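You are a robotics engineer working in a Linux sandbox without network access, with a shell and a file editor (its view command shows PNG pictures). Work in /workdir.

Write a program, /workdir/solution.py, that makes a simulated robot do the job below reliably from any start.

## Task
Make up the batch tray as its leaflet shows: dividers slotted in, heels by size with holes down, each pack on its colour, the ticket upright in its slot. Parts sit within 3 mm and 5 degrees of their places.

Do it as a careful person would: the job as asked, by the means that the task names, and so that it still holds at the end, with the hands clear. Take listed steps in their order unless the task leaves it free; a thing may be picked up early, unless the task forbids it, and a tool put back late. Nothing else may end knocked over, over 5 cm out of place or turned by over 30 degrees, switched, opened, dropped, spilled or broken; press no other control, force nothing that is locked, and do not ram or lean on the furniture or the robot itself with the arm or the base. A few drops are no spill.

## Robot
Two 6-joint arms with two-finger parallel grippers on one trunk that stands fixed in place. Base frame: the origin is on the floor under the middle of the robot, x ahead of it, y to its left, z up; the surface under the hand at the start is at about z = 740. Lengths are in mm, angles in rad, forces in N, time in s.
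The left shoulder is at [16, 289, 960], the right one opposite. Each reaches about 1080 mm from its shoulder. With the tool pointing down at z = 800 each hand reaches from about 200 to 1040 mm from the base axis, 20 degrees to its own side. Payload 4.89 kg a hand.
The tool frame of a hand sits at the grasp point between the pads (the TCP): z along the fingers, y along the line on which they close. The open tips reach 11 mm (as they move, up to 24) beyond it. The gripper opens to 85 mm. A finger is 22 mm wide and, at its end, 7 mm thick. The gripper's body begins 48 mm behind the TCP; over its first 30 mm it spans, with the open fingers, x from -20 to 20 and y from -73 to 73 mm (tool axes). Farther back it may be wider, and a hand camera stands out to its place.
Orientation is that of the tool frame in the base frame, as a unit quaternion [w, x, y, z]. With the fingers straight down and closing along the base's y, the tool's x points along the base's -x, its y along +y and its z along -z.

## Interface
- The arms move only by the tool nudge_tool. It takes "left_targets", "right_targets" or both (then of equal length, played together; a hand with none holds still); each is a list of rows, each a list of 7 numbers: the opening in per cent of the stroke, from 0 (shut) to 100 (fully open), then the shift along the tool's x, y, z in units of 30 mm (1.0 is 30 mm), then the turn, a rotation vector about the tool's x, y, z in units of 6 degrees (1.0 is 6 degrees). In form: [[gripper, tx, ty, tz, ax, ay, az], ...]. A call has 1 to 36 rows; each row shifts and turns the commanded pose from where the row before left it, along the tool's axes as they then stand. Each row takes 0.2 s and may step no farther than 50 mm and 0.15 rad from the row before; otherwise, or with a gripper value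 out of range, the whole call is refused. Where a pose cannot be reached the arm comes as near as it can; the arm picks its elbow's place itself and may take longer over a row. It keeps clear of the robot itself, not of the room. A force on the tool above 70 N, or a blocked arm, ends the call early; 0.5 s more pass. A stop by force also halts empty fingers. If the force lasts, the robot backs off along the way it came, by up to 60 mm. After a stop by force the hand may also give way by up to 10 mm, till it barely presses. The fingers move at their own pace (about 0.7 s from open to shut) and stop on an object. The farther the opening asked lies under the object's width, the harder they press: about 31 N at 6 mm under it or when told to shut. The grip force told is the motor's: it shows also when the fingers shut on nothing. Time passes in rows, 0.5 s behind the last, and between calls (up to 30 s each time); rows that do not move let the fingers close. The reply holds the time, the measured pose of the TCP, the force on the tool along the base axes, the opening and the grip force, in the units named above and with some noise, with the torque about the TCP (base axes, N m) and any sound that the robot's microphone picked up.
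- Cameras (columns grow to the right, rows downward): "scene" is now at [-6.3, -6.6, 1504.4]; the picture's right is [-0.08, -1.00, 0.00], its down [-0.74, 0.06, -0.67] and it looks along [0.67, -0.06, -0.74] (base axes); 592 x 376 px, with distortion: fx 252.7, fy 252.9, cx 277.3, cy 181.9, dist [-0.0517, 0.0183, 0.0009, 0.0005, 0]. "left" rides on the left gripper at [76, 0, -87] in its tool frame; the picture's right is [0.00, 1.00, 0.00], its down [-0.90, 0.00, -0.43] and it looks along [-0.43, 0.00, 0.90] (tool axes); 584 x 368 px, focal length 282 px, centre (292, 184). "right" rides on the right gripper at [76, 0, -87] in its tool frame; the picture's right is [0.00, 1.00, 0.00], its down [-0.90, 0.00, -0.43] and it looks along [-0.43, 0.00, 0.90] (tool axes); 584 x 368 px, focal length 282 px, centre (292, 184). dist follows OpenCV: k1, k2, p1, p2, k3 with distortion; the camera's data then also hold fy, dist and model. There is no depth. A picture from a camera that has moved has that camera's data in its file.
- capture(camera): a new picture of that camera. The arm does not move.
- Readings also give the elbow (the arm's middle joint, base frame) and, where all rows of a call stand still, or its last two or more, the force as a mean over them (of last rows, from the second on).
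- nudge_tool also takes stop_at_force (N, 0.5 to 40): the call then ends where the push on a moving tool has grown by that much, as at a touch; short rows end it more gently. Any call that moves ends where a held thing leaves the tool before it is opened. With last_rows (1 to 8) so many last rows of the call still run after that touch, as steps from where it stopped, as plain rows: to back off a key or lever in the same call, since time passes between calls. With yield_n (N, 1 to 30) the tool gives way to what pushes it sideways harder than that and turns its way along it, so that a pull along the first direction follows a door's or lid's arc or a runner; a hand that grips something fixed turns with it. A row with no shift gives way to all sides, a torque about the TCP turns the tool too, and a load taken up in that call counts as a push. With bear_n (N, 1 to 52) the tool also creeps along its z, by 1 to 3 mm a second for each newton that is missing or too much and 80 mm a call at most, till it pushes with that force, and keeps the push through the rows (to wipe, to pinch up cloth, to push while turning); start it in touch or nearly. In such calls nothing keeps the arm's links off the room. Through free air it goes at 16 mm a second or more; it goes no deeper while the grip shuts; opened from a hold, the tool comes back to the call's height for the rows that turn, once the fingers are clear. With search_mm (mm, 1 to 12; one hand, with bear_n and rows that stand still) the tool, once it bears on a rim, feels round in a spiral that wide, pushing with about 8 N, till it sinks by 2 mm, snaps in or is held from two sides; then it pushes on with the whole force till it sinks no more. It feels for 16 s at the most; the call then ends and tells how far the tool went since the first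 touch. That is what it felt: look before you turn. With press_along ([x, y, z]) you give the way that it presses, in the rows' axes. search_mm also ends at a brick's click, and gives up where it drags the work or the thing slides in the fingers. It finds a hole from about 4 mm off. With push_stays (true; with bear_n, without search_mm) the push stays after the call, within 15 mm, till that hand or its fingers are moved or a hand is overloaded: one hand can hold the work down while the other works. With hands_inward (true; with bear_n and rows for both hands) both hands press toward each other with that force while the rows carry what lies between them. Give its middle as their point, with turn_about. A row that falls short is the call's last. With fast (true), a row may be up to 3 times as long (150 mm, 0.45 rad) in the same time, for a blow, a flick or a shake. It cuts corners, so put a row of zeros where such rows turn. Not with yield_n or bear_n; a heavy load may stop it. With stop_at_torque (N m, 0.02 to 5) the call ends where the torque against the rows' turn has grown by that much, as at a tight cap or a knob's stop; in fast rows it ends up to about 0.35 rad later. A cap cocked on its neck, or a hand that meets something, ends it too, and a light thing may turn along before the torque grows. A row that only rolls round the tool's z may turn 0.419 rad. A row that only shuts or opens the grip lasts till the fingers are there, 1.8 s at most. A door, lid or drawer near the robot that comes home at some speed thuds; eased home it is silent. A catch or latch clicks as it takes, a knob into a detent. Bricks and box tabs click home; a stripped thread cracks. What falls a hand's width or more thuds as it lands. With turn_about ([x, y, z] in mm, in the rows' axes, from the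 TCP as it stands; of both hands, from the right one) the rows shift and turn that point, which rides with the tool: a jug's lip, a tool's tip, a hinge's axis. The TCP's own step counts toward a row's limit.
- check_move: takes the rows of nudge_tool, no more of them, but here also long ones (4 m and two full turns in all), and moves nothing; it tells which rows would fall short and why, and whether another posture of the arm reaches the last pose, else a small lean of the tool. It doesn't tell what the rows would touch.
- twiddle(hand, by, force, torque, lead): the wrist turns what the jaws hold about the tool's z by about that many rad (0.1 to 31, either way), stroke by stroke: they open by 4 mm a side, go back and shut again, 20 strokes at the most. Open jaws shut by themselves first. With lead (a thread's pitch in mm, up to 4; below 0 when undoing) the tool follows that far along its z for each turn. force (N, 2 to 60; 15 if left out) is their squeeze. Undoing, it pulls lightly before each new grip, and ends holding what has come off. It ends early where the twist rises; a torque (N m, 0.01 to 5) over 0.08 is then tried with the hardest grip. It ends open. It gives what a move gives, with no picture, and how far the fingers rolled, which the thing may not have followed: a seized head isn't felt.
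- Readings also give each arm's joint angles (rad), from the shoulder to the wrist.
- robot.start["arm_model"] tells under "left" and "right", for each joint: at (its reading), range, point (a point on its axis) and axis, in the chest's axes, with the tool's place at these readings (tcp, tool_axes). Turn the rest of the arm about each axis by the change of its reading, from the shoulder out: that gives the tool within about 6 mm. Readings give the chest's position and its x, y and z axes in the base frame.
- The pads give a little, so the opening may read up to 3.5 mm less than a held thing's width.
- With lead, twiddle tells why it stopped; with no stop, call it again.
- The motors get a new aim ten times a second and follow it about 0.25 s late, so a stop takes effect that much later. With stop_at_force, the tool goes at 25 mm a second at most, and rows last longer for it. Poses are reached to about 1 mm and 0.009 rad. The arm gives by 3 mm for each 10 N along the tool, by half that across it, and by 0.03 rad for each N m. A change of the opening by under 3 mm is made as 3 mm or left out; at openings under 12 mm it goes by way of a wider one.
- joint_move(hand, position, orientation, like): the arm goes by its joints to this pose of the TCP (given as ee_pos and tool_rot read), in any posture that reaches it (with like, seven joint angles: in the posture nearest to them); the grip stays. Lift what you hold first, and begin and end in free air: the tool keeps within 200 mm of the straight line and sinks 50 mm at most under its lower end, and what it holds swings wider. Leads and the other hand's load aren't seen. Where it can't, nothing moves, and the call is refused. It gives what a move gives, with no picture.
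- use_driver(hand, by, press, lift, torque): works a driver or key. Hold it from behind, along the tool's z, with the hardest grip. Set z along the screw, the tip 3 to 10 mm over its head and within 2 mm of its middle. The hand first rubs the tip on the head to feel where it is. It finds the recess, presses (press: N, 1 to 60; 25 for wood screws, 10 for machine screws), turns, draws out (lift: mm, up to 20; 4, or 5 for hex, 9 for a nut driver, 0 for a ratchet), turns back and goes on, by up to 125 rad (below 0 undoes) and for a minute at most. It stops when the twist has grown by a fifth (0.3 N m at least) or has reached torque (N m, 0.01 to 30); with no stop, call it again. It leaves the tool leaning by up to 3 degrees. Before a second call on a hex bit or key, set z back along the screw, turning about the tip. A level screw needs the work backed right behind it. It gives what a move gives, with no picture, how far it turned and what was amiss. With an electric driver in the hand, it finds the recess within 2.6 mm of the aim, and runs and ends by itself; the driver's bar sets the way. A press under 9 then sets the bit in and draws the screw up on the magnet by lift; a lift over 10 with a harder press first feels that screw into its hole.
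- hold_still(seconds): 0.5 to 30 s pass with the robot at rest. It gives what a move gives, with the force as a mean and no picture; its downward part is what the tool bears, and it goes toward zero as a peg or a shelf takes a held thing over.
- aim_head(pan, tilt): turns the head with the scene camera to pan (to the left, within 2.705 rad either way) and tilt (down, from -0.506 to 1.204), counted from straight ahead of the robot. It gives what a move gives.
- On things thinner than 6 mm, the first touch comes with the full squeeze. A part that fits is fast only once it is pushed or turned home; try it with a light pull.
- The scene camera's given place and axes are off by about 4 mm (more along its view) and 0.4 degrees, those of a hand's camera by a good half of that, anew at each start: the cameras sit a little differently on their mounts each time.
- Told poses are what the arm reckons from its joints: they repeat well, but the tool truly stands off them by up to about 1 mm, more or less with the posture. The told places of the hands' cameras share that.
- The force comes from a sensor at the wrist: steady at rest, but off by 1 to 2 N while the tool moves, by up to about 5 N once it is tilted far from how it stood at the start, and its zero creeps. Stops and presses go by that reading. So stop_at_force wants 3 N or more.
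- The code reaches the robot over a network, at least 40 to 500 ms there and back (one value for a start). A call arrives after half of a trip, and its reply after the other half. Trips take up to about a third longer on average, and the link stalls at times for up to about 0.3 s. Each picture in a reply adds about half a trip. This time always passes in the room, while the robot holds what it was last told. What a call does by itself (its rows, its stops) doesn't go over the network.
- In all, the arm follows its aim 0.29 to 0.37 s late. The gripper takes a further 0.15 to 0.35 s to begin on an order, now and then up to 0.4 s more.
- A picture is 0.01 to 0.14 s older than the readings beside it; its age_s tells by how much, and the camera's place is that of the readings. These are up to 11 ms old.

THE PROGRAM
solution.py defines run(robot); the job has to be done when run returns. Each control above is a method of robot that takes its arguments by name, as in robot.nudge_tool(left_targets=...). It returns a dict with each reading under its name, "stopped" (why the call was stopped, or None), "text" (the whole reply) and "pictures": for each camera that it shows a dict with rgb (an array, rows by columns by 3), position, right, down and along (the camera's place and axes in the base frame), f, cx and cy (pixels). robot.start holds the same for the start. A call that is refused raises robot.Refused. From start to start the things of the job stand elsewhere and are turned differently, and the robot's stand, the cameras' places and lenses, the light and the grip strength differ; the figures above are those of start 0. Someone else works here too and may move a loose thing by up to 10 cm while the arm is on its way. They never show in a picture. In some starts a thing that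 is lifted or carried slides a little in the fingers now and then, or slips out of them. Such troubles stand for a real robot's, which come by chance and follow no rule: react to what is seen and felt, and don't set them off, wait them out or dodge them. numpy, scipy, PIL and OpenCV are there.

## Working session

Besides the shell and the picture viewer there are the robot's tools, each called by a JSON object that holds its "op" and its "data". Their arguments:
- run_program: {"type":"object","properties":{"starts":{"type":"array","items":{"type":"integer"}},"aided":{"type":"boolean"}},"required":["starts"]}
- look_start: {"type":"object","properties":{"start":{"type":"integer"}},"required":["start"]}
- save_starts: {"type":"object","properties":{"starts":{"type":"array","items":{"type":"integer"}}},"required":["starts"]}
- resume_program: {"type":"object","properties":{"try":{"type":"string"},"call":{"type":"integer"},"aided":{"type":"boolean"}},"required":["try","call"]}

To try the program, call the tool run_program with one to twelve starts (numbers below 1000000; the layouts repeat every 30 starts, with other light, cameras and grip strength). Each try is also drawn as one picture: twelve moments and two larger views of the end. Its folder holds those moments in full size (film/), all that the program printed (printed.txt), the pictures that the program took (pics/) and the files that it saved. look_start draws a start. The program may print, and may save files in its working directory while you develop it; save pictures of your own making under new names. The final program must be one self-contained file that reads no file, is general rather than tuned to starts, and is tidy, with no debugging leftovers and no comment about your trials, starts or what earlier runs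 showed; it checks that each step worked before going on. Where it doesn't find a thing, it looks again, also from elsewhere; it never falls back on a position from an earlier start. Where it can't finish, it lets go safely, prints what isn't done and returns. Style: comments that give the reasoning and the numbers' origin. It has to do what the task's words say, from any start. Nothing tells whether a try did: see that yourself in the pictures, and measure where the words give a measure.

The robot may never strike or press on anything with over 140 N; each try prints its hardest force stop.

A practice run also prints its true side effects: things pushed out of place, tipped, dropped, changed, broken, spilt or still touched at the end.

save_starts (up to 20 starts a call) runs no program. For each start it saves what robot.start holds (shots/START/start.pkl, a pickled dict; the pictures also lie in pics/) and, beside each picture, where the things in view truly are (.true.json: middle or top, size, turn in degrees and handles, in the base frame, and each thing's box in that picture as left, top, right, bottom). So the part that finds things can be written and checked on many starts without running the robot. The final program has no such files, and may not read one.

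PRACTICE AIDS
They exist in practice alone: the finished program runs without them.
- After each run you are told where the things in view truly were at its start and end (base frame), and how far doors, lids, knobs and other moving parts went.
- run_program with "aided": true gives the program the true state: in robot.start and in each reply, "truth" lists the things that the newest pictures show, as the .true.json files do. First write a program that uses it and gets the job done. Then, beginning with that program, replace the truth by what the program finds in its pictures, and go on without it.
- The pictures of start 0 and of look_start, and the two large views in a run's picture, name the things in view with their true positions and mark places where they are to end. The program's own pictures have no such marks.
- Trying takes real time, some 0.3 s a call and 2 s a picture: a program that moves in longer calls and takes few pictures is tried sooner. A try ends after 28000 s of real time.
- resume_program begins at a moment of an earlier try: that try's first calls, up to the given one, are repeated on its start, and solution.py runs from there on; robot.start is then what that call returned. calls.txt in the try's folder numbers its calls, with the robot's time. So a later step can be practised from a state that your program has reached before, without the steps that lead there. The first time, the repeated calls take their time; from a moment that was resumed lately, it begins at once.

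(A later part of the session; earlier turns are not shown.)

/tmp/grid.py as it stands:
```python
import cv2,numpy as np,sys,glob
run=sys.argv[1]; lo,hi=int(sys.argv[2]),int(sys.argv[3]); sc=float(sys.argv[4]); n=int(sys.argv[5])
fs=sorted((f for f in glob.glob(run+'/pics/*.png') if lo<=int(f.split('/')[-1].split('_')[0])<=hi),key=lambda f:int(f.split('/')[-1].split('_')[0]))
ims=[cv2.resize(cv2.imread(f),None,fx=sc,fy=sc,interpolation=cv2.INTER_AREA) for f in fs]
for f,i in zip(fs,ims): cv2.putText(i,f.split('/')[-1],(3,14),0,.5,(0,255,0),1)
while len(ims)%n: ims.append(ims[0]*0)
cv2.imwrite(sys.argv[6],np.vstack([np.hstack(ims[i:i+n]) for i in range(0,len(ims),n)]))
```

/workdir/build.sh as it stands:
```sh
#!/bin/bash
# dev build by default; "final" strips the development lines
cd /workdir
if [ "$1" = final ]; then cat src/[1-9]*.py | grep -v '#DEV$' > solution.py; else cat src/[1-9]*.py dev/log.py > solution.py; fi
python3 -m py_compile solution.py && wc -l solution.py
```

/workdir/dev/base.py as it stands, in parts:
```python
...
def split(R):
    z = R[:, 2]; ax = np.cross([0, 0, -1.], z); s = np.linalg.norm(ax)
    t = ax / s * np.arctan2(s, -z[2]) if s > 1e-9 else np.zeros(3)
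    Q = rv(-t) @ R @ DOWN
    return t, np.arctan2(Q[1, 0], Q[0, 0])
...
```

```bash
cd /workdir && cp dev/solution_066.py solution.py; grep -v picture runs/067_start3042/log.txt | cut -c1-170 | sed -n 14,150p
```

```text
long divider t=39.5 at [697.13 312.92 746.     0.     0.     1.84] off [-302.18  -23.98    0.      0.      0.     91.36]
  plan Plan left price 4.6 grasp 0.0 to [ 0. 39.  6. -0.]
  look 0.77 [0.37 0.15 0.04] TRUE-est [-0.5 -0.1  0. ] yaw 0.1 tilt 0
  grip 4.0 of 4.0 opening 22 [-0.2, 0.2, 0.7]
  carry lifts [0 0 0 0 0 0 0 0 0 0 0 0 0 0 0 0]
  held TRUE-est [-0.3 -0.7  0.6] yaw 0.4 tilt 0
  tray 0.97 [-0.26  0.31  0.03]
  fine [ 0. -0. -0.]
  end in 0.4 [0.2, 0.1, 0.2]
  at wall False 2.2 [0.0, -3.0, 0.8]
  level False [-0.1, -0.5, 0.7] [-0.05, 0.01, 0.04]
  #36 t=92.2 stopped: stopped in row 12 (left hand): the force on the tool changed by as much as was asked; the commanded pose now lies on the row's line, as far along as
  seated -0.3 [-0.4, -0.3, 1.2]
  look 0.78 [-0.   -0.09 -0.02] TRUE-est [-1.8  0.1  0. ] yaw -0.5 tilt 0
  tray 0.94 [-1.13 -0.19  0.07]
  fine [ 0.   -0.07 -0.  ]
  DONE long divider [ 0.    0.16 -0.09]
long divider t=97.4 at [698.09 282.93 746.     0.     0.     1.84] off [-270.78   55.13    0.      0.      0.     91.26]
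  plan Plan left price 4.4 grasp 0.0 to [  0. -39.   6.  -0.]
  look 0.77 [0.38 0.18 0.03] TRUE-est [-0.5 -0.1  0. ] yaw 0.1 tilt 0
  grip 4.0 of 4.0 opening 22 [0.0, -0.1, 0.3]
  carry lifts [0 0 0 0 0 0 0 0 0 0 0 0 0 0 0 0]
  held TRUE-est [-2.  -0.   0.5] yaw 0.2 tilt 0
  tray 0.94 [0.15 0.38 0.01]
  fine [ 0.    0.01 -0.01]
  end in 0.3 [0.0, 0.1, 0.4]
  at wall False 2.2 [0.0, -2.9, 0.6]
  level False [-0.1, -0.1, 0.6] [0.01, 0.02, 0.01]
  #53 t=128.1 stopped: stopped in row 11 (left hand): the force on the tool changed by as much as was asked; the commanded pose now lies on the row's line, as far along a
  seated 0.2 [-0.2, 0.1, 1.2]
  look 0.71 [-0.    0.26 -0.23] TRUE-est [-2.5 -0.3  0. ] yaw -0.4 tilt 0
  tray 0.95 [-2.03 -0.01 -0.23]
  fine [ 0.01 -0.   -0.04]
  DONE long divider [-0.    0.28  0.04]
short divider t=133.3 at [699.05 252.95 746.     0.     0.     1.84] off [ 15.32 161.     0.     0.     0.     1.52]
  plan Plan left price 4.1 grasp 0.0 to [-78.   0.   6.  90.]
  look 0.99 [0.48 0.19 0.07] TRUE-est [-0.5 -0.1  0. ] yaw 0.1 tilt 0
  grip 4.0 of 4.0 opening 22 [0.0, 0.6, 0.4]
  carry lifts [0 0 0 0 0 0]
  held TRUE-est [-0.2  0.1 -2.3] yaw -0.3 tilt 1
  tray 0.96 [ 0.   -0.06  0.04]
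  fine [ 0.01 -0.06 -0.02]
  end in 0.5 [0.2, 0.0, -0.2]
  at wall False 2.2 [2.7, 0.3, 0.3]
  level False [-0.4, 0.7, 0.4] [-0.05, -0.07, 0.03]
  #70 t=162.4 stopped: stopped in row 7 (left hand): the force on the tool changed by as much as was asked; the commanded pose now lies on the row's line, as far along as
  seated 2.6 [0.1, 0.1, 0.6]
  carry lifts [0 0 0 0 0 0]
  #74 t=170.5 stopped: stopped in row 13 (left hand): the force on the tool changed by as much as was asked; the commanded pose now lies on the row's line, as far along a
  seated 4.8 [-0.1, 0.0, 2.8]
  upright short divider 0.98 [ 700.13  253.23  746.     -0.     -0.   -178.  ]
  found TRUE-est [0.1 0.2 0. ] yaw 180.0 tilt 0
short divider t=186.4 at [ 700.13  253.23  746.     -0.     -0.   -178.  ] off [  16.6   161.29    0.     -0.     -0.   -178.33]
  plan Plan left price 5.4 grasp 0.0 to [-78.   0.   6.  90.]
  look 0.98 [ 0.27 -0.17  0.04] TRUE-est [-0.1  0.4  0. ] yaw 180.0 tilt 0
  grip 4.0 of 4.0 opening 22 [-0.2, -0.2, 0.8]
  carry lifts [0 0 0 0 0 0 0 0 0 0 0 0 0 0 0 0 0 0 0 0 0 0 0 0 0 0 0 0 0 0 0]
  held TRUE-est [0.4 0.8 0.5] yaw 179.8 tilt 0
  tray 0.97 [-0.26 -0.88  0.16]
  fine [-0.01 -0.04 -0.01]
  end in 0.3 [-0.2, 0.4, 0.3]
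  at wall False 2.2 [2.3, -0.1, 0.0]
  level False [-1.5, 0.7, 0.5] [-0.04, -0.12, 0.07]
  #96 t=221.4 stopped: stopped in row 10 (left hand): the force on the tool changed by as much as was asked; the commanded pose now lies on the row's line, as far along a
  seated -0.3 [-0.6, 0.9, 2.5]
  look 0.98 [-0.    0.    0.02] TRUE-est [-0.4 -0.1  0. ] yaw -179.5 tilt 0
  tray 0.95 [-0.18 -0.73  0.1 ]
  fine [-0.05 -0.03 -0.  ]
  DONE short divider [-0.   -0.23 -0.08]
short divider t=226.7 at [700.02 222.96 746.     0.     0.     1.84] off [ 18.89 212.44   0.     0.     0.     1.26]
  plan Plan left price 4.3 grasp 0.0 to [ 4.  0.  6. 90.]
  look 0.98 [0.52 0.33 0.11] TRUE-est [-0.5 -0.3  0. ] yaw 0.0 tilt 0
  grip 4.0 of 4.0 opening 22 [-0.1, -0.1, -0.1]
  carry lifts [0 0 0 0 0 0 0 0]
  held TRUE-est [0.4 0.6 0.1] yaw 0.1 tilt 0
  tray 0.97 [0.14 0.2  0.05]
  fine [-0.01 -0.04 -0.02]
  end in 0.9 [0.0, 0.1, 0.6]
  at wall False 2.2 [2.2, 0.7, 0.5]
  level False [-2.1, 0.4, 0.6] [-0.07, -0.12, 0.02]
  #113 t=258.9 stopped: stopped in row 11 (left hand): the force on the tool changed by as much as was asked; the commanded pose now lies on the row's line, as far along 
  seated -0.3 [-0.3, -0.4, 0.7]
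  look 0.97 [ 0.   -0.02  0.18] TRUE-est [-0.4  0.8  0. ] yaw 0.2 tilt 0
  tray 0.95 [-0.11 -0.85  0.01]
  fine [-0.04 -0.03 -0.  ]
  DONE short divider [ 0.   -0.18  0.17]
large heel t=263.9 at [672.49 419.28 740.     0.     0.   -49.39] off [-286.    -83.63   -6.      0.      0.     39.98]
  plan Plan left price 9.8 grasp 0.0 to [-119.   78.    6.   -0.]
  look 0.99 [-0.09  0.26 -0.24] TRUE-est [-0.8 -0.2  0. ] yaw 0.6 tilt 0
  grip 50.9 of 51.0 opening 69 [-0.4, -0.1, 0.4]
  carry lifts [0 0 0 0 0 0 0 0 0 0 0]
  held TRUE-est [ 0.8 -0.1 -4. ] yaw 0.7 tilt 13
  tray 0.94 [ 0.05 -0.15 -0.05]
  fine [-0.   -0.06 -0.02]
  #127 t=285.1 stopped: stopped in row 11 (left hand): the force on the tool changed by as much as was asked; the commanded pose now lies on the row's line, as far along 
  down: fall 5.0 left 5.7
  look 0.98 [-2.89 -0.08  0.08] TRUE-est [-0.  -0.1  0. ] yaw 0.4 tilt 0
  tray 0.92 [-0.    0.2   0.05]
  fine [ 0.02 -0.08 -0.03]
large heel t=289.3 at [759.05 136.96 746.     0.     0.   -89.37] off [-2.88 -0.16  0.    0.    0.    0.06]
  look 0.98 [-0.15  0.5   0.73] TRUE-est [ 0.1 -0.6  0. ] yaw -0.4 tilt 0
  tray 0.92 [-0.41  0.59  0.03]
  fine [ 0.03 -0.05 -0.02]
  #136 t=298.1 stopped: stopped in row 11 (left hand): the force on the tool changed by as much as was asked; the commanded pose now lies on the row's line, as far along 
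  slide: [-0.06  0.53  0.11 -0.06 -0.16  0.04] [0.3, 1.6, 5.0]
  look 0.99 [ 0.15 -0.14  0.11] TRUE-est [-0.7 -0.6  0. ] yaw -0.7 tilt 0
  tray 0.91 [ 0.25 -0.44  0.02]
  fine [ 0.04 -0.07 -0.02]
  DONE large heel [-0.15  0.36  0.11]
large heel t=304.7 at [ 802.37 -429.5   740.      0.      0.     23.96] off [482.09  37.38  -6.     0.     0.   113.37]
  plan Plan right price 10.2 grasp 0.0 to [-37.  78.   6.   0.]
  look 0.99 [0.02 0.36 0.14] TRUE-est [-0.2  0.3  0. ] yaw -0.1 tilt 0
  grip 50.9 of 51.0 opening 69 [0.4, -1.2, 3.2]
  carry lifts [0 0 0 0 0 0 0 0 0 0 0 0 0 0 0 0 0 0 0 0]
  held TRUE-est [ 1.7 -0.  -5. ] yaw -0.6 tilt 16
  tray 0.12 [-0.38  0.93  0.39]
TROUBLE the tray is no longer to be seen
  #173 t=393.6 stopped: None ['heard: thud, thud']
FAILED the tray is no longer to be seen Traceback (most recent call last):
  File "solution.py", line 2354, in run
    job.work()
    ~~~~~~~~^^
  File "solution.py", line 2329, in work
    self.bring(*self.undone[0])
    ~~~~~~~~~~^^^^^^^^^^^^^^^^^
  File "solution.py", line 2288, in bring
    self.find_tray()
    ~~~~~~~~~~~~~~^^
  File "solution.py", line 1852, in find_tray
    raise Trouble("the tray is no longer to be seen")
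<run_path>.Trouble: the tray is no longer to be seen

END 442.4
```

```bash
cd /workdir && cat dev/slides.py | head -40; python3 - <<'EOF'
import glob,re,collections,numpy as np
D=collections.defaultdict(list)
for f in sorted(glob.glob('runs/*/log.txt')):
    k=None
    for l in open(f):
        m=re.match(r'(long|short|large|medium|small|red|white|grey|ticket)',l)
        if m: k=m.group(1)
        m=re.match(r'\s+held TRUE-est \[(.*)\] yaw (\S+) tilt (\S+)',l)
        if m and k:
            d=np.array(m.group(1).split(),float); D[k].append((*d,float(m.group(2)),float(m.group(3)),f.split('/')[1]))
for k,v in D.items():
    a=np.array([x[:5] for x in v]); print(k,len(v),'tilt pct',np.percentile(a[:,4],[50,90,97,100]),'z pct',np.percentile(a[:,2],[50,10,3,0]))
    print('    ',[(x[5][:3]+'/'+x[5][9:],float(x[0]),float(x[2]),int(x[4])) for x in v if (x[4]>=6 or x[2]<-3.5) and int(x[5][:3])>=12][:22])
EOF
ls runs/067_start3042/pics | grep png | tail -22 | tr '\n' ' '
```

```text
import glob,re,sys,collections,pickle,numpy as np
np.set_printoptions(suppress=True,precision=2,linewidth=200)
num=lambda s:np.array(re.findall(r'-?\d+\.?\d*(?:e-?\d+)?',s),float)
n=0
for f in sorted(sum((glob.glob(f'runs/{r}_*/log.txt') for r in sys.argv[1:]),[])):
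    L=open(f).read().split('\n'); n+=1
    for i,l in enumerate(L):
        if re.match(r'\w+ (heel|pack) t=',l):
            off=num(l.split('off')[1])
            if np.linalg.norm(off[:2])<25:
                nxt=next(m for m in L[i+1:] if re.match(r'\w+ ?\w* t=|  DONE|TROUBLE|FINAL',m))
                print(f.split('/')[1],' '.join(l.split()[:2]),off[[0,1,5]],'->',nxt.split('off')[-1][:70])
print(n,'runs')
P={'small':[(-119,-78),(-37,-78)],'medium':[(-119,0),(-37,0)],'large':[(-119,78),(-37,78)],'grey':[(82,-78)],'white':[(82,0)],'red':[(82,78)],'ticket':[(82,132)]}
E=collections.defaultdict(list)
for d in sorted(sum((glob.glob(f'runs/{r}_*') for r in sys.argv[1:]),[])):
    ps=sorted(glob.glob(d+'/p*.pkl'))
    if not ps: continue
    T=pickle.load(open(ps[-2],'rb'))['truth']
    if not T: continue
    tr=[t for t in T if 'tray' in t['name']]
    if not tr: continue
    tr=tr[0]; a=np.radians(tr['yaw']); R=np.array([[np.cos(a),np.sin(a)],[-np.sin(a),np.cos(a)]])
    for t in T:
        for k in P:
            if k in t['name'].split() and 'stand' not in t['name']:
                q=R@(np.array(t['centre'][:2])-tr['centre'][:2])+[0,7]; e=min((q-np.array(g) for g in P[k]),key=np.linalg.norm)
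                if np.linalg.norm(e)<20: E[k].append(e)
for k in E: e=np.array(E[k]); print(k,len(e),e.mean(0),e.std(0),np.sort(np.linalg.norm(e,axis=1))[-3:])
long 142 tilt pct [  0.   0.   1. 180.] z pct [ 0.25  -0.6   -1.777 -4.1  ]
     [('022/129', -10.0, -3.7, 178), ('022/129', 1.2, 1.1, 180), ('040/148', -1.1, -4.1, 1)]
short 131 tilt pct [0. 0. 1. 1.] z pct [ 0.4 -0.6 -1.8 -4.4]
     [('040/150', 0.0, -4.4, 0)]
large 86 tilt pct [ 0.    1.    8.15 16.  ] z pct [ 0.2   -0.65  -1.145 -5.   ]
     [('035/143', 0.6, -0.9, 12), ('067/3042', 0.8, -4.0, 13), ('067/3042', 1.7, -5.0, 16)]
medium 82 tilt pct [0.   1.   4.14 7.  ] z pct [ 0.2 -0.4 -0.9 -0.9]
     [('014/54', 0.7, 2.9, 7)]
small 74 tilt pct [0.   1.   3.62 7.  ] z pct [ 0.3   -0.57  -0.762 -1.2  ]
     [('014/54', 3.2, 6.9, 7)]
red 44 tilt pct [0. 1. 1. 2.] z pct [ 0.    -0.77  -1.113 -1.6  ]
     []
white 42 tilt pct [0. 1. 3. 4.] z pct [  0.     -1.07   -2.262 -40.1  ]
     [('040/148', -17.4, -40.1, 0)]
grey 40 tilt pct [0. 1. 1. 1.] z pct [ 0.1   -0.42  -0.849 -0.9  ]
     []
ticket 60 tilt pct [ 0.    3.    9.23 95.  ] z pct [ -0.75   -7.95  -12.575 -16.2  ]
     [('014/37', -0.3, -5.1, 0), ('014/37', 2.1, -5.3, 2), ('014/37', -0.7, -4.9, 0), ('014/37', -0.5, -4.0, 1), ('014/51', 0.6, -14.5, 10), ('022/131', -1.3, -16.2, 9), ('026/125', 0.1, -8.8, 0), ('027/131', 0.4, -8.4, 0), ('028/124', -0.5, -7.9, 3), ('045/158', 1.3, -12.0, 0), ('045/158', 1.7, -11.8, 0), ('045/159', -8.4, 2.4, 95), ('046/162', -1.1, -4.1, 0)]
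163_left.png 172_left.png 175_right.png 182_right.png 185_left.png 187_left.png 190_left.png 192_left.png 194_left.png 196_left.png 199_left.png 201_left.png 203_left.png 213_left.png 216_left.png 218_left.png 220_left.png 222_left.png 224_left.png 227_left.png 229_left.png 231_left.png 
```

View /workdir/runs/067_start3042/film.png

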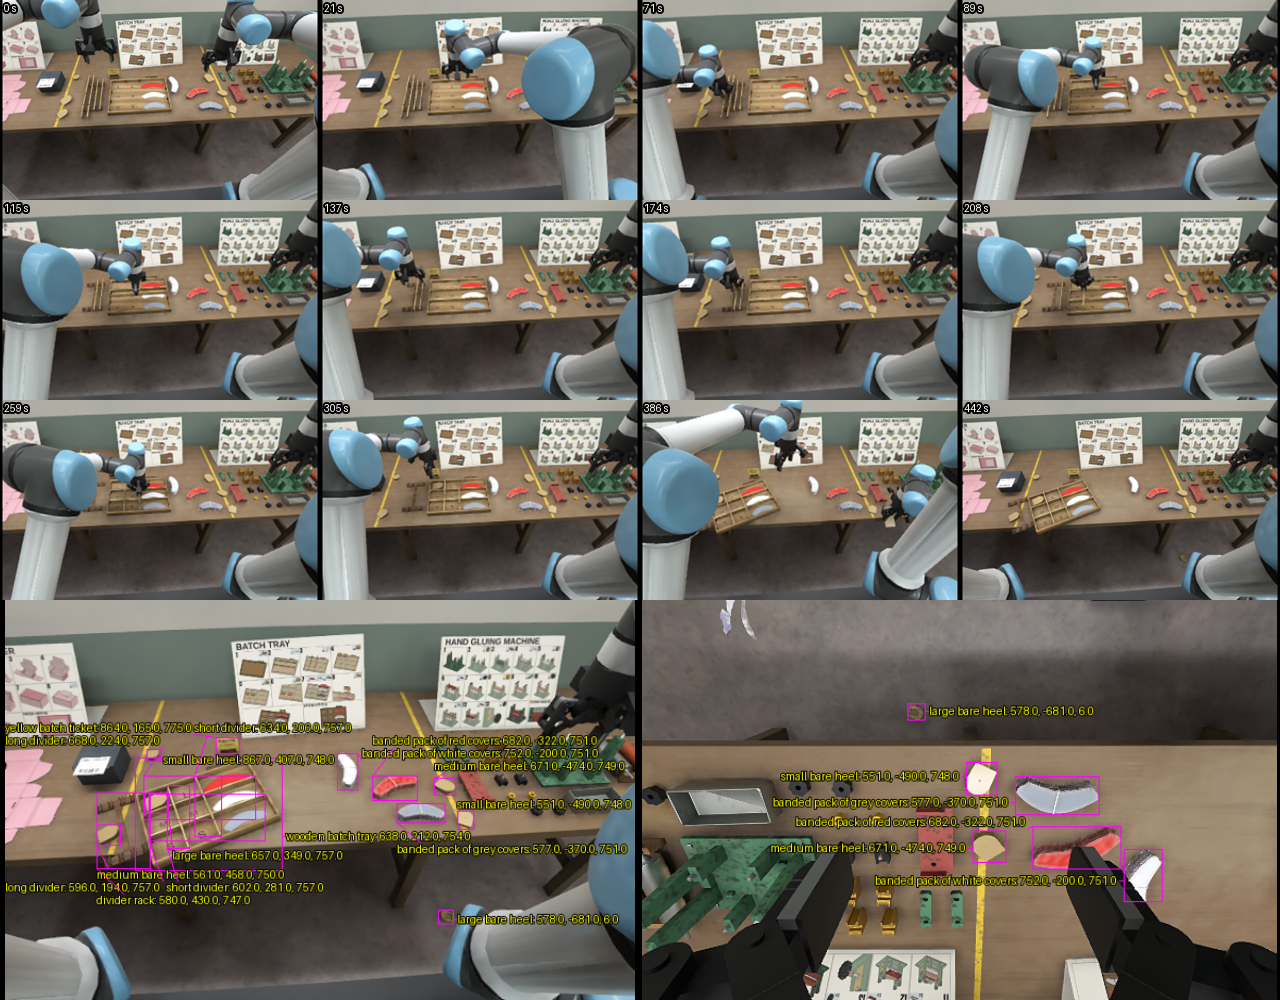

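```bash
cd /workdir && python3 /tmp/grid.py runs/067_start3042 172 185 0.9 2 /tmp/g.png
```

```text
(no output)
```

View /tmp/g.png

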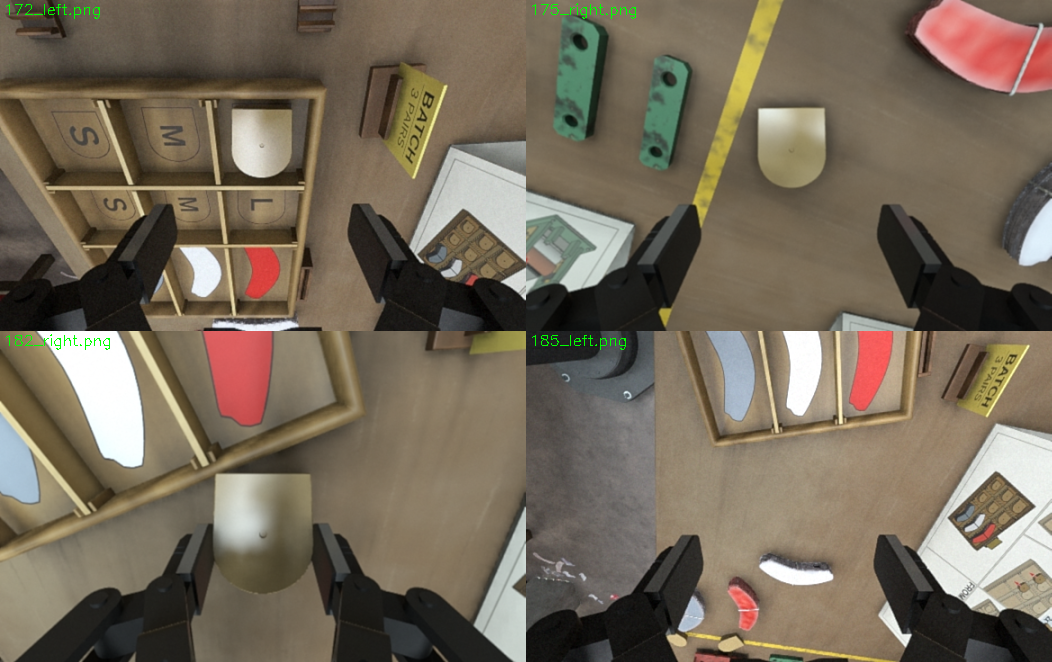

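```bash
cd /workdir && cat dev/resume.py; cat dev/drop.py; python3 - <<'EOF'
import glob,re
for f in sorted(glob.glob('runs/*/log.txt')):
    k=None; held=''; 
    if int(f[5:8])<14: continue
    for l in open(f):
        m=re.match(r'(long|short|large|medium|small|red|white|grey|ticket)',l)
        if m: k=m.group(1); held=''; ins=False
        if '  held' in l: held=l.strip()[5:]
        if '  level' in l: ins=True
        m=re.match(r'  seated (\S+)',l)
        if m:
            if k in('long','short') and ins and float(m.group(1))>1.8: print(f[5:-8],k,l.strip(),held)
            ins=False
EOF
```

```text
# usage: resume.py run:dumpcall ... (then resume at call dumpcall-1)
import sys,os,pickle,base64,zlib,glob,subprocess
os.chdir('/workdir'); subprocess.run(['./build.sh'],stdout=subprocess.DEVNULL); D={}
for a in sys.argv[1:]:
    r,c=a.split(':'); c=int(c)
    t=[float(l.split()[1]) for l in open(f'runs/{r}/calls.txt') if l.split()[0]==str(c-1)][0]
    D[t]=pickle.load(open(f'runs/{r}/s{c:03d}.pkl','rb'))
open('solution.py','a').write(f'''
import base64,zlib
_D=_pickle.loads(zlib.decompress(base64.b64decode({base64.b64encode(zlib.compress(pickle.dumps(D)))!r})))
def _work(self):
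    d=_D[min(_D,key=lambda t:abs(t-self.arms.reading['clock']))]
    self.scene=s=Scene(d['tray']); s.rack,s.stand=d['rack'],d['stand']; self.arms.mount=d['mount']
    s.surroundings=u=Surroundings.__new__(Surroundings); u.cell=4; u.heights,u.edge=d['sur']
    u.brink=u.inland(level_grid(u.ORIGIN + (u.EXTENT - 4) / 2, (u.EXTENT - 4) / 2, 4, BENCH))<-20
    for p,(pose,near,home) in zip(s.parts,d['parts']): p.pose,p.near,p.home=pose,near,home
    part=s.parts[d['index']]; log('EMULATED resume',part.kind)
    twins=[p for p in s.parts if p.kind is part.kind and p is not part]
    def free(): return [pl for pl in PLACES[part.kind] if not any(p.pose is not None and distance(p.pose,s.tray@pl)<8 for p in twins)]
    places=free(); share=len(PLACES[part.kind])//(1+len(twins))
    self.undone=[(part,places[:share])]+([(twins[0],places[share:])] if places[share:] else [])
    self.bring(*self.undone[0])
Job.work=_work
''')

# ---- emulated drops (development only)
DROP={'ticket':1}
ONLY=('divider','heel','pack','ticket')
ROWS_AT=(2,3,4,5,6,7,8,10)
_carry=Job.carry; _count=collections.Counter(); _sab=[None]
def _dropping(self,part,hand,grasp,end):
    f=part.kind.family
    if _count[id(part)]<DROP.get(f,0):
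        _count[id(part)]+=1
        _sab[0]=ROWS_AT[int(abs(self.scene.tray[0,3]*1000+self.arms.reading['clock']*10))%len(ROWS_AT)]
    return _carry(self,part,hand,grasp,end)
Job.carry=_dropping
_get=_Spy.__getattr__
def _getattr(s,name):
    call=_get(s,name)
    if name!='nudge_tool' or _sab[0] is None: return call
    def sab(**k):
        n=_sab[0]; _sab[0]=None
        for key in k:
            if key.endswith('targets'):
                n=min(n,max(0,len(k[key])-3)); rows=(k[key]+[k[key][-1][:1]+[0]*6]*3)[:n+3]
                k[key]=[[min(100,r[0]+(22 if i>=n else 0))]+r[1:] for i,r in enumerate(rows)]
        log('  EMULATED DROP at row',n)
        return call(**k)
    return sab
_Spy.__getattr__=_getattr
_steps=Job.steps
Job.steps=lambda self:[s for s in _steps(self) if s[0].kind.family in ONLY]
014_start36 long seated 4.0 [-0.3, -0.3, 1.5] TRUE-est [ 1.  -0.6  0.8] yaw 0.0 tilt 0
014_start36 long seated 2.8 [0.1, 0.5, 1.1] TRUE-est [-0.3 -0.6  1.3] yaw -0.1 tilt 0
014_start36 short seated 3.2 [-0.8, 0.6, 3.3] TRUE-est [-0.3 -0.4  1.1] yaw 0.1 tilt 0
014_start36 short seated 3.2 [0.1, 0.1, 0.9] TRUE-est [-1.8  0.3  0.9] yaw 0.3 tilt 0
014_start37 long seated 3.4 [-0.2, -0.3, 0.5] TRUE-est [-1.8 -0.5  0.4] yaw 0.0 tilt 0
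014_start37 long seated 3.9 [-0.5, -0.2, 0.5] TRUE-est [-1.6  0.1  0. ] yaw 0.3 tilt 0
014_start37 short seated 2.9 [-0.4, 0.1, 1.0] TRUE-est [-1.3  0.5  0.5] yaw -0.3 tilt 0
014_start37 short seated 4.1 [-0.1, 0.1, 1.2] TRUE-est [-1.1  0.3  0.4] yaw -0.1 tilt 0
014_start38 long seated 3.8 [0.3, -0.4, 0.0] TRUE-est [0.2 0.3 0.6] yaw -0.3 tilt 0
014_start38 long seated 4.0 [0.4, 0.4, 0.4] TRUE-est [-0.4 -0.  -0.3] yaw 0.3 tilt 0
014_start38 short seated 3.9 [-1.1, 0.0, 0.9] TRUE-est [-0.1  0.3 -0.4] yaw -0.3 tilt 0
014_start38 short seated 6.3 [0.1, 0.2, -0.3] TRUE-est [ 1.2 -0.3 -1.8] yaw 0.4 tilt 0
014_start49 long seated 3.9 [0.2, 0.2, 1.3] TRUE-est [ 0.2 -0.2  0.2] yaw -0.0 tilt 0
014_start49 long seated 3.6 [0.0, 0.1, 1.0] TRUE-est [0.8 0.5 0.5] yaw 0.3 tilt 0
014_start49 short seated 3.6 [-0.4, -0.2, 1.2] TRUE-est [1.5 0.1 0.9] yaw 0.1 tilt 0
014_start49 short seated 3.6 [-0.7, 0.2, 1.7] TRUE-est [-0.1 -0.2  0.7] yaw -0.0 tilt 0
014_start51 long seated 4.0 [-0.8, 0.1, 1.7] TRUE-est [ 0.5  0.2 -0.5] yaw -0.3 tilt 0
014_start51 long seated 3.2 [-0.1, 0.3, 1.0] TRUE-est [-1.9 -0.1  0.3] yaw -0.4 tilt 0
014_start51 short seated 3.3 [-0.1, 0.7, 1.3] TRUE-est [0.3 0.  0.9] yaw -0.2 tilt 0
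014_start51 short seated 3.2 [-0.2, 0.8, 1.6] TRUE-est [-0.3 -0.2  1.4] yaw -0.3 tilt 0
014_start54 long seated 3.7 [-0.1, 0.0, 0.7] TRUE-est [-0.3  0.6  0.4] yaw -0.5 tilt 1
014_start54 long seated 4.1 [-0.3, -0.1, 1.0] TRUE-est [-0.1  0.7  0.4] yaw 0.3 tilt 0
014_start54 short seated 3.3 [0.2, -0.3, 0.9] TRUE-est [ 0.1 -0.5  1.1] yaw -0.4 tilt 0
014_start54 short seated 5.4 [-0.1, -0.2, 1.8] TRUE-est [-0.9  0.  -1.9] yaw 0.2 tilt 0
015_start106 short seated 3.8 [-1.3, 0.0, 1.0] 
015_start107 long seated 8.8 [-1.2, -0.3, 1.3] 
016_start101 long seated 3.3 [0.1, -0.2, 0.1] 
016_start108 long seated 8.8 [-1.4, 1.2, 1.8] 
016_start110 long seated 11.2 [0.3, 0.4, 1.1] 
017_start108 long seated 8.5 [-1.5, 0.2, 2.6] 
017_start108 long seated 2.6 [-0.5, -1.3, 1.4] 
022_start129 long seated 15.3 [-0.1, -0.2, 1.0] TRUE-est [-10.   -0.1  -3.7] yaw 179.8 tilt 178
022_start129 short seated 9.2 [0.0, -0.1, 1.0] TRUE-est [ 0.1 -0.2  0.5] yaw 0.2 tilt 0
022_start129 short seated 9.6 [-0.2, 0.1, 1.3] TRUE-est [ 1.  -1.3 -0.1] yaw 0.3 tilt 0
022_start129 short seated 9.8 [-0.3, 0.3, 1.5] TRUE-est [ 0.6 -0.7  0.3] yaw -0.1 tilt 0
026_start131 long seated 3.0 [0.0, -0.3, 0.9] TRUE-est [ 0.6  0.3 -3.1] yaw 0.4 tilt 1
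032_start137 long seated 7.5 [-0.2, 0.0, 0.4] TRUE-est [2.8 0.  1.1] yaw -0.1 tilt 0
034_start140 long seated 3.4 [0.0, 0.5, 0.2] TRUE-est [ 0.  -0.2 -2.7] yaw -0.2 tilt 1
034_start141 long seated 1.9 [-0.2, -0.3, 0.9] TRUE-est [ 0.3  0.3 -1.8] yaw -0.3 tilt 0
040_start148 long seated 3.7 [0.0, 0.2, 0.7] TRUE-est [-1.1  0.1 -4.1] yaw -0.6 tilt 1
040_start150 short seated 5.0 [-0.1, 0.4, 1.1] TRUE-est [ 0.  -0.4 -4.4] yaw -0.3 tilt 0
046_start161 long seated 8.1 [-1.6, 0.0, 0.9] TRUE-est [-0.7  0.1  0.9] yaw 0.4 tilt 0
046_start163 long seated 2.0 [0.1, 0.6, 0.9] TRUE-est [ 0.4  0.  -1.5] yaw -0.1 tilt 1
049_start1021 long seated 8.1 [-0.2, 0.3, 0.1] 
049_start1021 long seated 2.0 [-0.5, 0.0, 0.2] 
049_start1024 short seated 4.5 [-0.9, 0.6, 0.3] 
049_start1025 long seated 3.1 [-0.2, 0.7, 1.7] 
049_start1028 long seated 4.4 [-0.2, 0.4, 1.8] 
049_start1028 long seated 2.9 [-0.3, 0.4, 2.2] 
049_start1028 long seated 2.0 [-0.4, 0.3, 1.1] 
049_start1028 short seated 3.0 [-0.7, 0.2, 1.3] 
049_start1029 long seated 10.8 [-0.1, 0.7, 0.3] 
057_start2057 long seated 7.7 [0.0, 0.0, -0.6] 
057_start2095 long seated 8.7 [-0.7, 0.1, 0.1] 
058_start2102 short seated 10.5 [0.1, -0.1, -0.6] 
065_start3030 short seated 10.6 [-0.6, 0.6, 0.0] TRUE-est [-1.7 -0.1  0.2] yaw -0.3 tilt 0
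067_start3042 short seated 2.6 [0.1, 0.1, 0.6] TRUE-est [-0.2  0.1 -2.3] yaw -0.3 tilt 1
```

```bash
cd /workdir && grep -n "clearance" src/*.py; grep -n "def best_fit" -A12 src/3_vision.py; grep -n "def by_score" -A4 src/3_vision.py; grep -n "def likeliest" -A36 src/3_vision.py; grep -l "tray 0\.[0-3]" runs/*/log.txt
```

```text
src/6_plan.py:238:        price = (self.strain(hand, tool, raised(tool, RIM + clearance(self.kind)), spare=4)
src/6_plan.py:484:def clearance(kind):
src/7_job.py:312:        lifts = [max(clearance(part.kind) + relief.lift_needed(pose, whole),
src/7_job.py:374:        self.carry(part, hand, grasp, raised(goal, BENCH + RIM + clearance(kind) - goal[2, 3]) @ grasp.hold)
190:def best_fit(views, model, poses, **options):
191-    return by_score(fit(views, model, pose, **options) for pose in poses)[0]
192-
193-
194-def calibrate(close, far, model, pose):
195-    """Correct both cameras' mounts on pictures of one thing from many sides. Returns its pose and the mounts.
196-
197-    The task gives a mount as off by some 2 mm, more along its view, and 0.25 degrees. The arm's own
198-    error, about 0.4 mm, differs with the posture, so each picture gets a small correction of its own.
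199-    """
200-    mount, arm = (2, 2, 3.5, 0.005, 0.005, 0.005), (0.4, 0.4, 0.4, 0.0007, 0.0007, 0.0007)
201-    spread = np.concatenate([LYING, mount, mount] + [arm] * len(close + far))
202-    state = np.zeros((3 + len(close + far), 6))
186:def by_score(results):
187-    return sorted(results, key=lambda result: -result[0])
188-
189-
190-def best_fit(views, model, poses, **options):
260:    def likeliest(self, model, stance, yaws, count, most_points=70):
261-        """The best poses for a model at the height and tilt of stance."""
262-        # On a layer, a steep edge runs another way in each picture.
263-        some = np.flatnonzero((np.abs(model.tangents @ stance[2, :3]) < 0.45) & model.facing(stance, raised(stance, 400)[:3, 3]))
264-        some = some[::len(some) // most_points + 1]
265-        height, width = np.subtract(self.grid.shape[:2], 2 * self.border)
266-        best, best_yaw = np.full((height, width), -np.inf, np.float32), np.zeros((height, width))
267-        for yaw in yaws:
268-            pose = flat(0, 0, -BENCH, yaw) @ stance
269-            spots = np.round(apply(pose, model.points[some]) / (self.cell, self.cell, self.LAYER)).astype(int)
270-            tx, ty, _ = pose[:3, :3] @ model.tangents[some].T
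271-            # Where there must be no edge, one counts against the place: half a turn of the doubled angle.
272-            turns = np.arctan2(ty, tx) / np.pi + (model.kinds[some] == ABSENT) / 2
273-            directions = np.round(turns * self.DIRECTIONS).astype(int) % self.DIRECTIONS
274-            score = np.zeros_like(best)
275-            for (x, y, z), direction in zip((spots + (self.border, self.border, 0)).tolist(), directions):
276-                score += self.layer(z)[direction][y:y + height, x:x + width]
277-            best_yaw[score > best] = yaw
278-            np.maximum(score, best, out=best)
279-        rows, columns = np.nonzero(best == ndimage.maximum_filter(best, int(14 / self.cell) | 1))
280-        order = np.argsort(-best[rows, columns])[:count]
281-        return [flat(*self.grid[row + self.border, column + self.border, :2], 0, best_yaw[row, column]) @ stance
282-                for row, column in zip(rows[order], columns[order])]
283-
284-
285-@functools.lru_cache(maxsize=12)
286-def yellowness(view):
287-    """Green over the mean of red and blue, against the picture's median, which tells the camera's colour cast.
288-
289-    Bench, paper and steel come to 1, the tray's wood to 1.2 at most, and the ticket to 1.3 or more even in a glare.
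290-    """
291-    red, green, blue = np.moveaxis(view.image + 5, 2, 0)
292-    ratio = green ** 2 / (red * blue)
293-    return np.where((red > 0.75 * green) & (view.free > 0), ratio / np.median(ratio[view.free > 0]), np.float32(1))
294-
295-
296-def stands_yellow(views, pose):
runs/010_start30/log.txt
runs/017_start118/log.txt
runs/027_start131/log.txt
runs/040_start148/log.txt
runs/044_start155/log.txt
runs/067_start3042/log.txt
```

```bash
cd /workdir && for f in 017_start118 027_start131 040_start148 044_start155; do echo == $f; grep -v picture runs/$f/log.txt | grep -B7 -A4 "tray 0\.[0-3]" | cut -c1-150 | head -30; done
```

```text
== 017_start118
  DONE red pack [-1.44 -0.23 -0.35]
white pack t=473.3 at [1015.96 -339.62  740.      0.      0.    134.74] off [ 145.08  308.65   -6.     -0.     -0.   -132.88]
  plan Plan right price 18.4 grasp 4.7 to [82.  0.  6. -0.]
  look 0.97 [ 0.08  1.04 -0.03] 
  grip 36.8 of 38.0 opening 56 [0.1, 0.0, 2.4]
  carry lifts [90 90 90  0  0  0 90 90  0  0  0  0  0  0  3  5  8  8  8  8  8  5  5  4  3  3  1]
  held 
  tray 0.0 [ 0.  0. -0.]
  carry lifts [0 0 0]
  down: fall 0.0 left 1.1
  upright white pack 0.93 [1014.55 -340.39  740.      0.      0.    134.93]
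  found 
== 027_start131
  look 1.0 [ 0.41  0.1  -0.02] TRUE unseen
  #61 t=732.1 stopped: stopped in row 11 (right hand): the force on the tool changed by as much as was asked; the commanded pose now lies on the row's
  slide: left 3.6 [-2.37  0.39  0.4  -0.11 -0.11 -0.27] [3.4, -0.3, 8.5]
  look 1.0 [-0.54  1.18  0.26] TRUE unseen
  under True [ 0.24  0.33 -0.13  0.03 -0.24  0.  ]
  carry lifts [0 0 0 0 0 0 0 0 0 0 0 0 0 0 7 7 7 7 7 7 7 7 7 6 0 0 2 3 3 3 2 1 1 0 0 0 0 0]
  held TRUE-est [ 0.4 -0.5 -8.4] yaw 0.6 tilt 0
  tray 0.11 [ 0.73 -0.66  0.1 ]
TROUBLE the ticket could not be put down
  #76 t=770.9 stopped: stopped in row 13 (right hand): the force on the tool changed by as much as was asked; the commanded pose now lies on the row's
  upright ticket 0.54 [765.34 -14.74 747.9    0.     0.   -89.28]
  tumbled 0.84 [770.95 -14.27 741.43   2.45  -2.01 -89.47]
== 040_start148
  plan Plan right price 20.2 grasp 4.7 to [82.  0.  6.  0.]
  look 0.98 [ 0.52  0.21 -0.05] TRUE-est [0.3 0.1 0.2] yaw 0.5 tilt 0
  grip 36.5 of 38.0 opening 56 [-0.6, -0.7, 3.4]
  carry lifts [90 90 90  0  0  0 90 90  0  0  0  0  0  0  0  5  8  8  8  8  8  5  5  4  3  3  1]
  EMULATED DROP at row 7
  #375 t=863.7 stopped: None ['heard: thud']
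  held TRUE-est [-17.4   6.7 -40.1] yaw -8.6 tilt 0
  tray 0.0 [-0.  0.  0.]
  carry lifts [ 0  0  0 90 90]
  #379 SHORT ['right hand out of reach, approached as far as the arm can: row 2 (row 2: joint 3 at its end (1 is at the shoulder); short by 6.0 mm and
  #380 t=877.2 stopped: stopped in row 33 (right hand): the force on the tool changed by as much as was asked; the commanded pose now lies on the row'
  down: fall 0.0 left 10.4
== 044_start155
TROUBLE the part has left the fingers
  upright long divider 0.6 [642.77 255.5  746.     0.     0.     5.36]
  tumbled 0.96 [644.53 168.43 770.39  86.52 -37.94 -36.41]
  found TRUE-est [ 0.4  0.  -0.4] yaw 0.3 tilt 90
long divider t=193.0 at [644.53 168.43 770.39  86.52 -37.94 -36.41] off [-115.85   45.86   24.39   87.89   33.23   31.93]
  plan Relay left price 16.8 grasp 8.9 to [ 43.39 -61.09 182.22  83.78]
  look 0.98 [-0.14  0.56  0.04] TRUE-est [ 0.5 -0.6 -0.1] yaw 0.3 tilt 90
  tray 0.0 [ 0.  0. -0.]
  grip 22.0 of 22.0 opening 39 [0.8, 0.2, 0.3]
  carry lifts [0 0 0 0 0 0 0 0 0 0 0 0 0 0 0 0]
  relay False [-0.52  0.   -0.41 -0.21 -0.24  0.06]
  carry lifts [0 0 0 0 0 0 0 0 0 0 0 0 0 0 0 0 0 1 1 1 1 1 1]
--
  look 1.0 [ 0.04 -0.45 -0.01] TRUE unseen
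  #408 t=954.2 stopped: stopped in row 10 (right hand): the force on the tool changed by as much as was asked; the commanded pose now lies on the row'
  slide: [-1.31 -0.01  0.4   0.11 -0.34  0.44] [0.3, -0.4, 8.8]
  look 1.0 [ 0.18  1.1  -7.26] TRUE unseen
  under True [ 0.4  -0.14  0.25  0.01  0.16 -0.26]
  carry lifts [0 0 0 0 0 0 0 0 0 1 2 4 4 5 6 6 6 7 7 7 7 7 0 0 0 0 0 2 3 3 3 0 0 0 0 0 0 0 0 0]
  held TRUE-est [ 0.6  0.1 -2.4] yaw -0.5 tilt 0
  tray 0.15 [-0.09 -1.01  0.45]
TROUBLE the ticket could not be put down
  #423 t=992.2 stopped: stopped in row 7 (right hand): the force on the tool changed by as much as was asked; the commanded pose now lies on the row's
  upright ticket 0.5 [690.17 -35.32 748.89  -0.    -0.   -92.76]
  tumbled 0.99 [754.12 -20.43 747.73  69.31 -69.6  -69.28]
```

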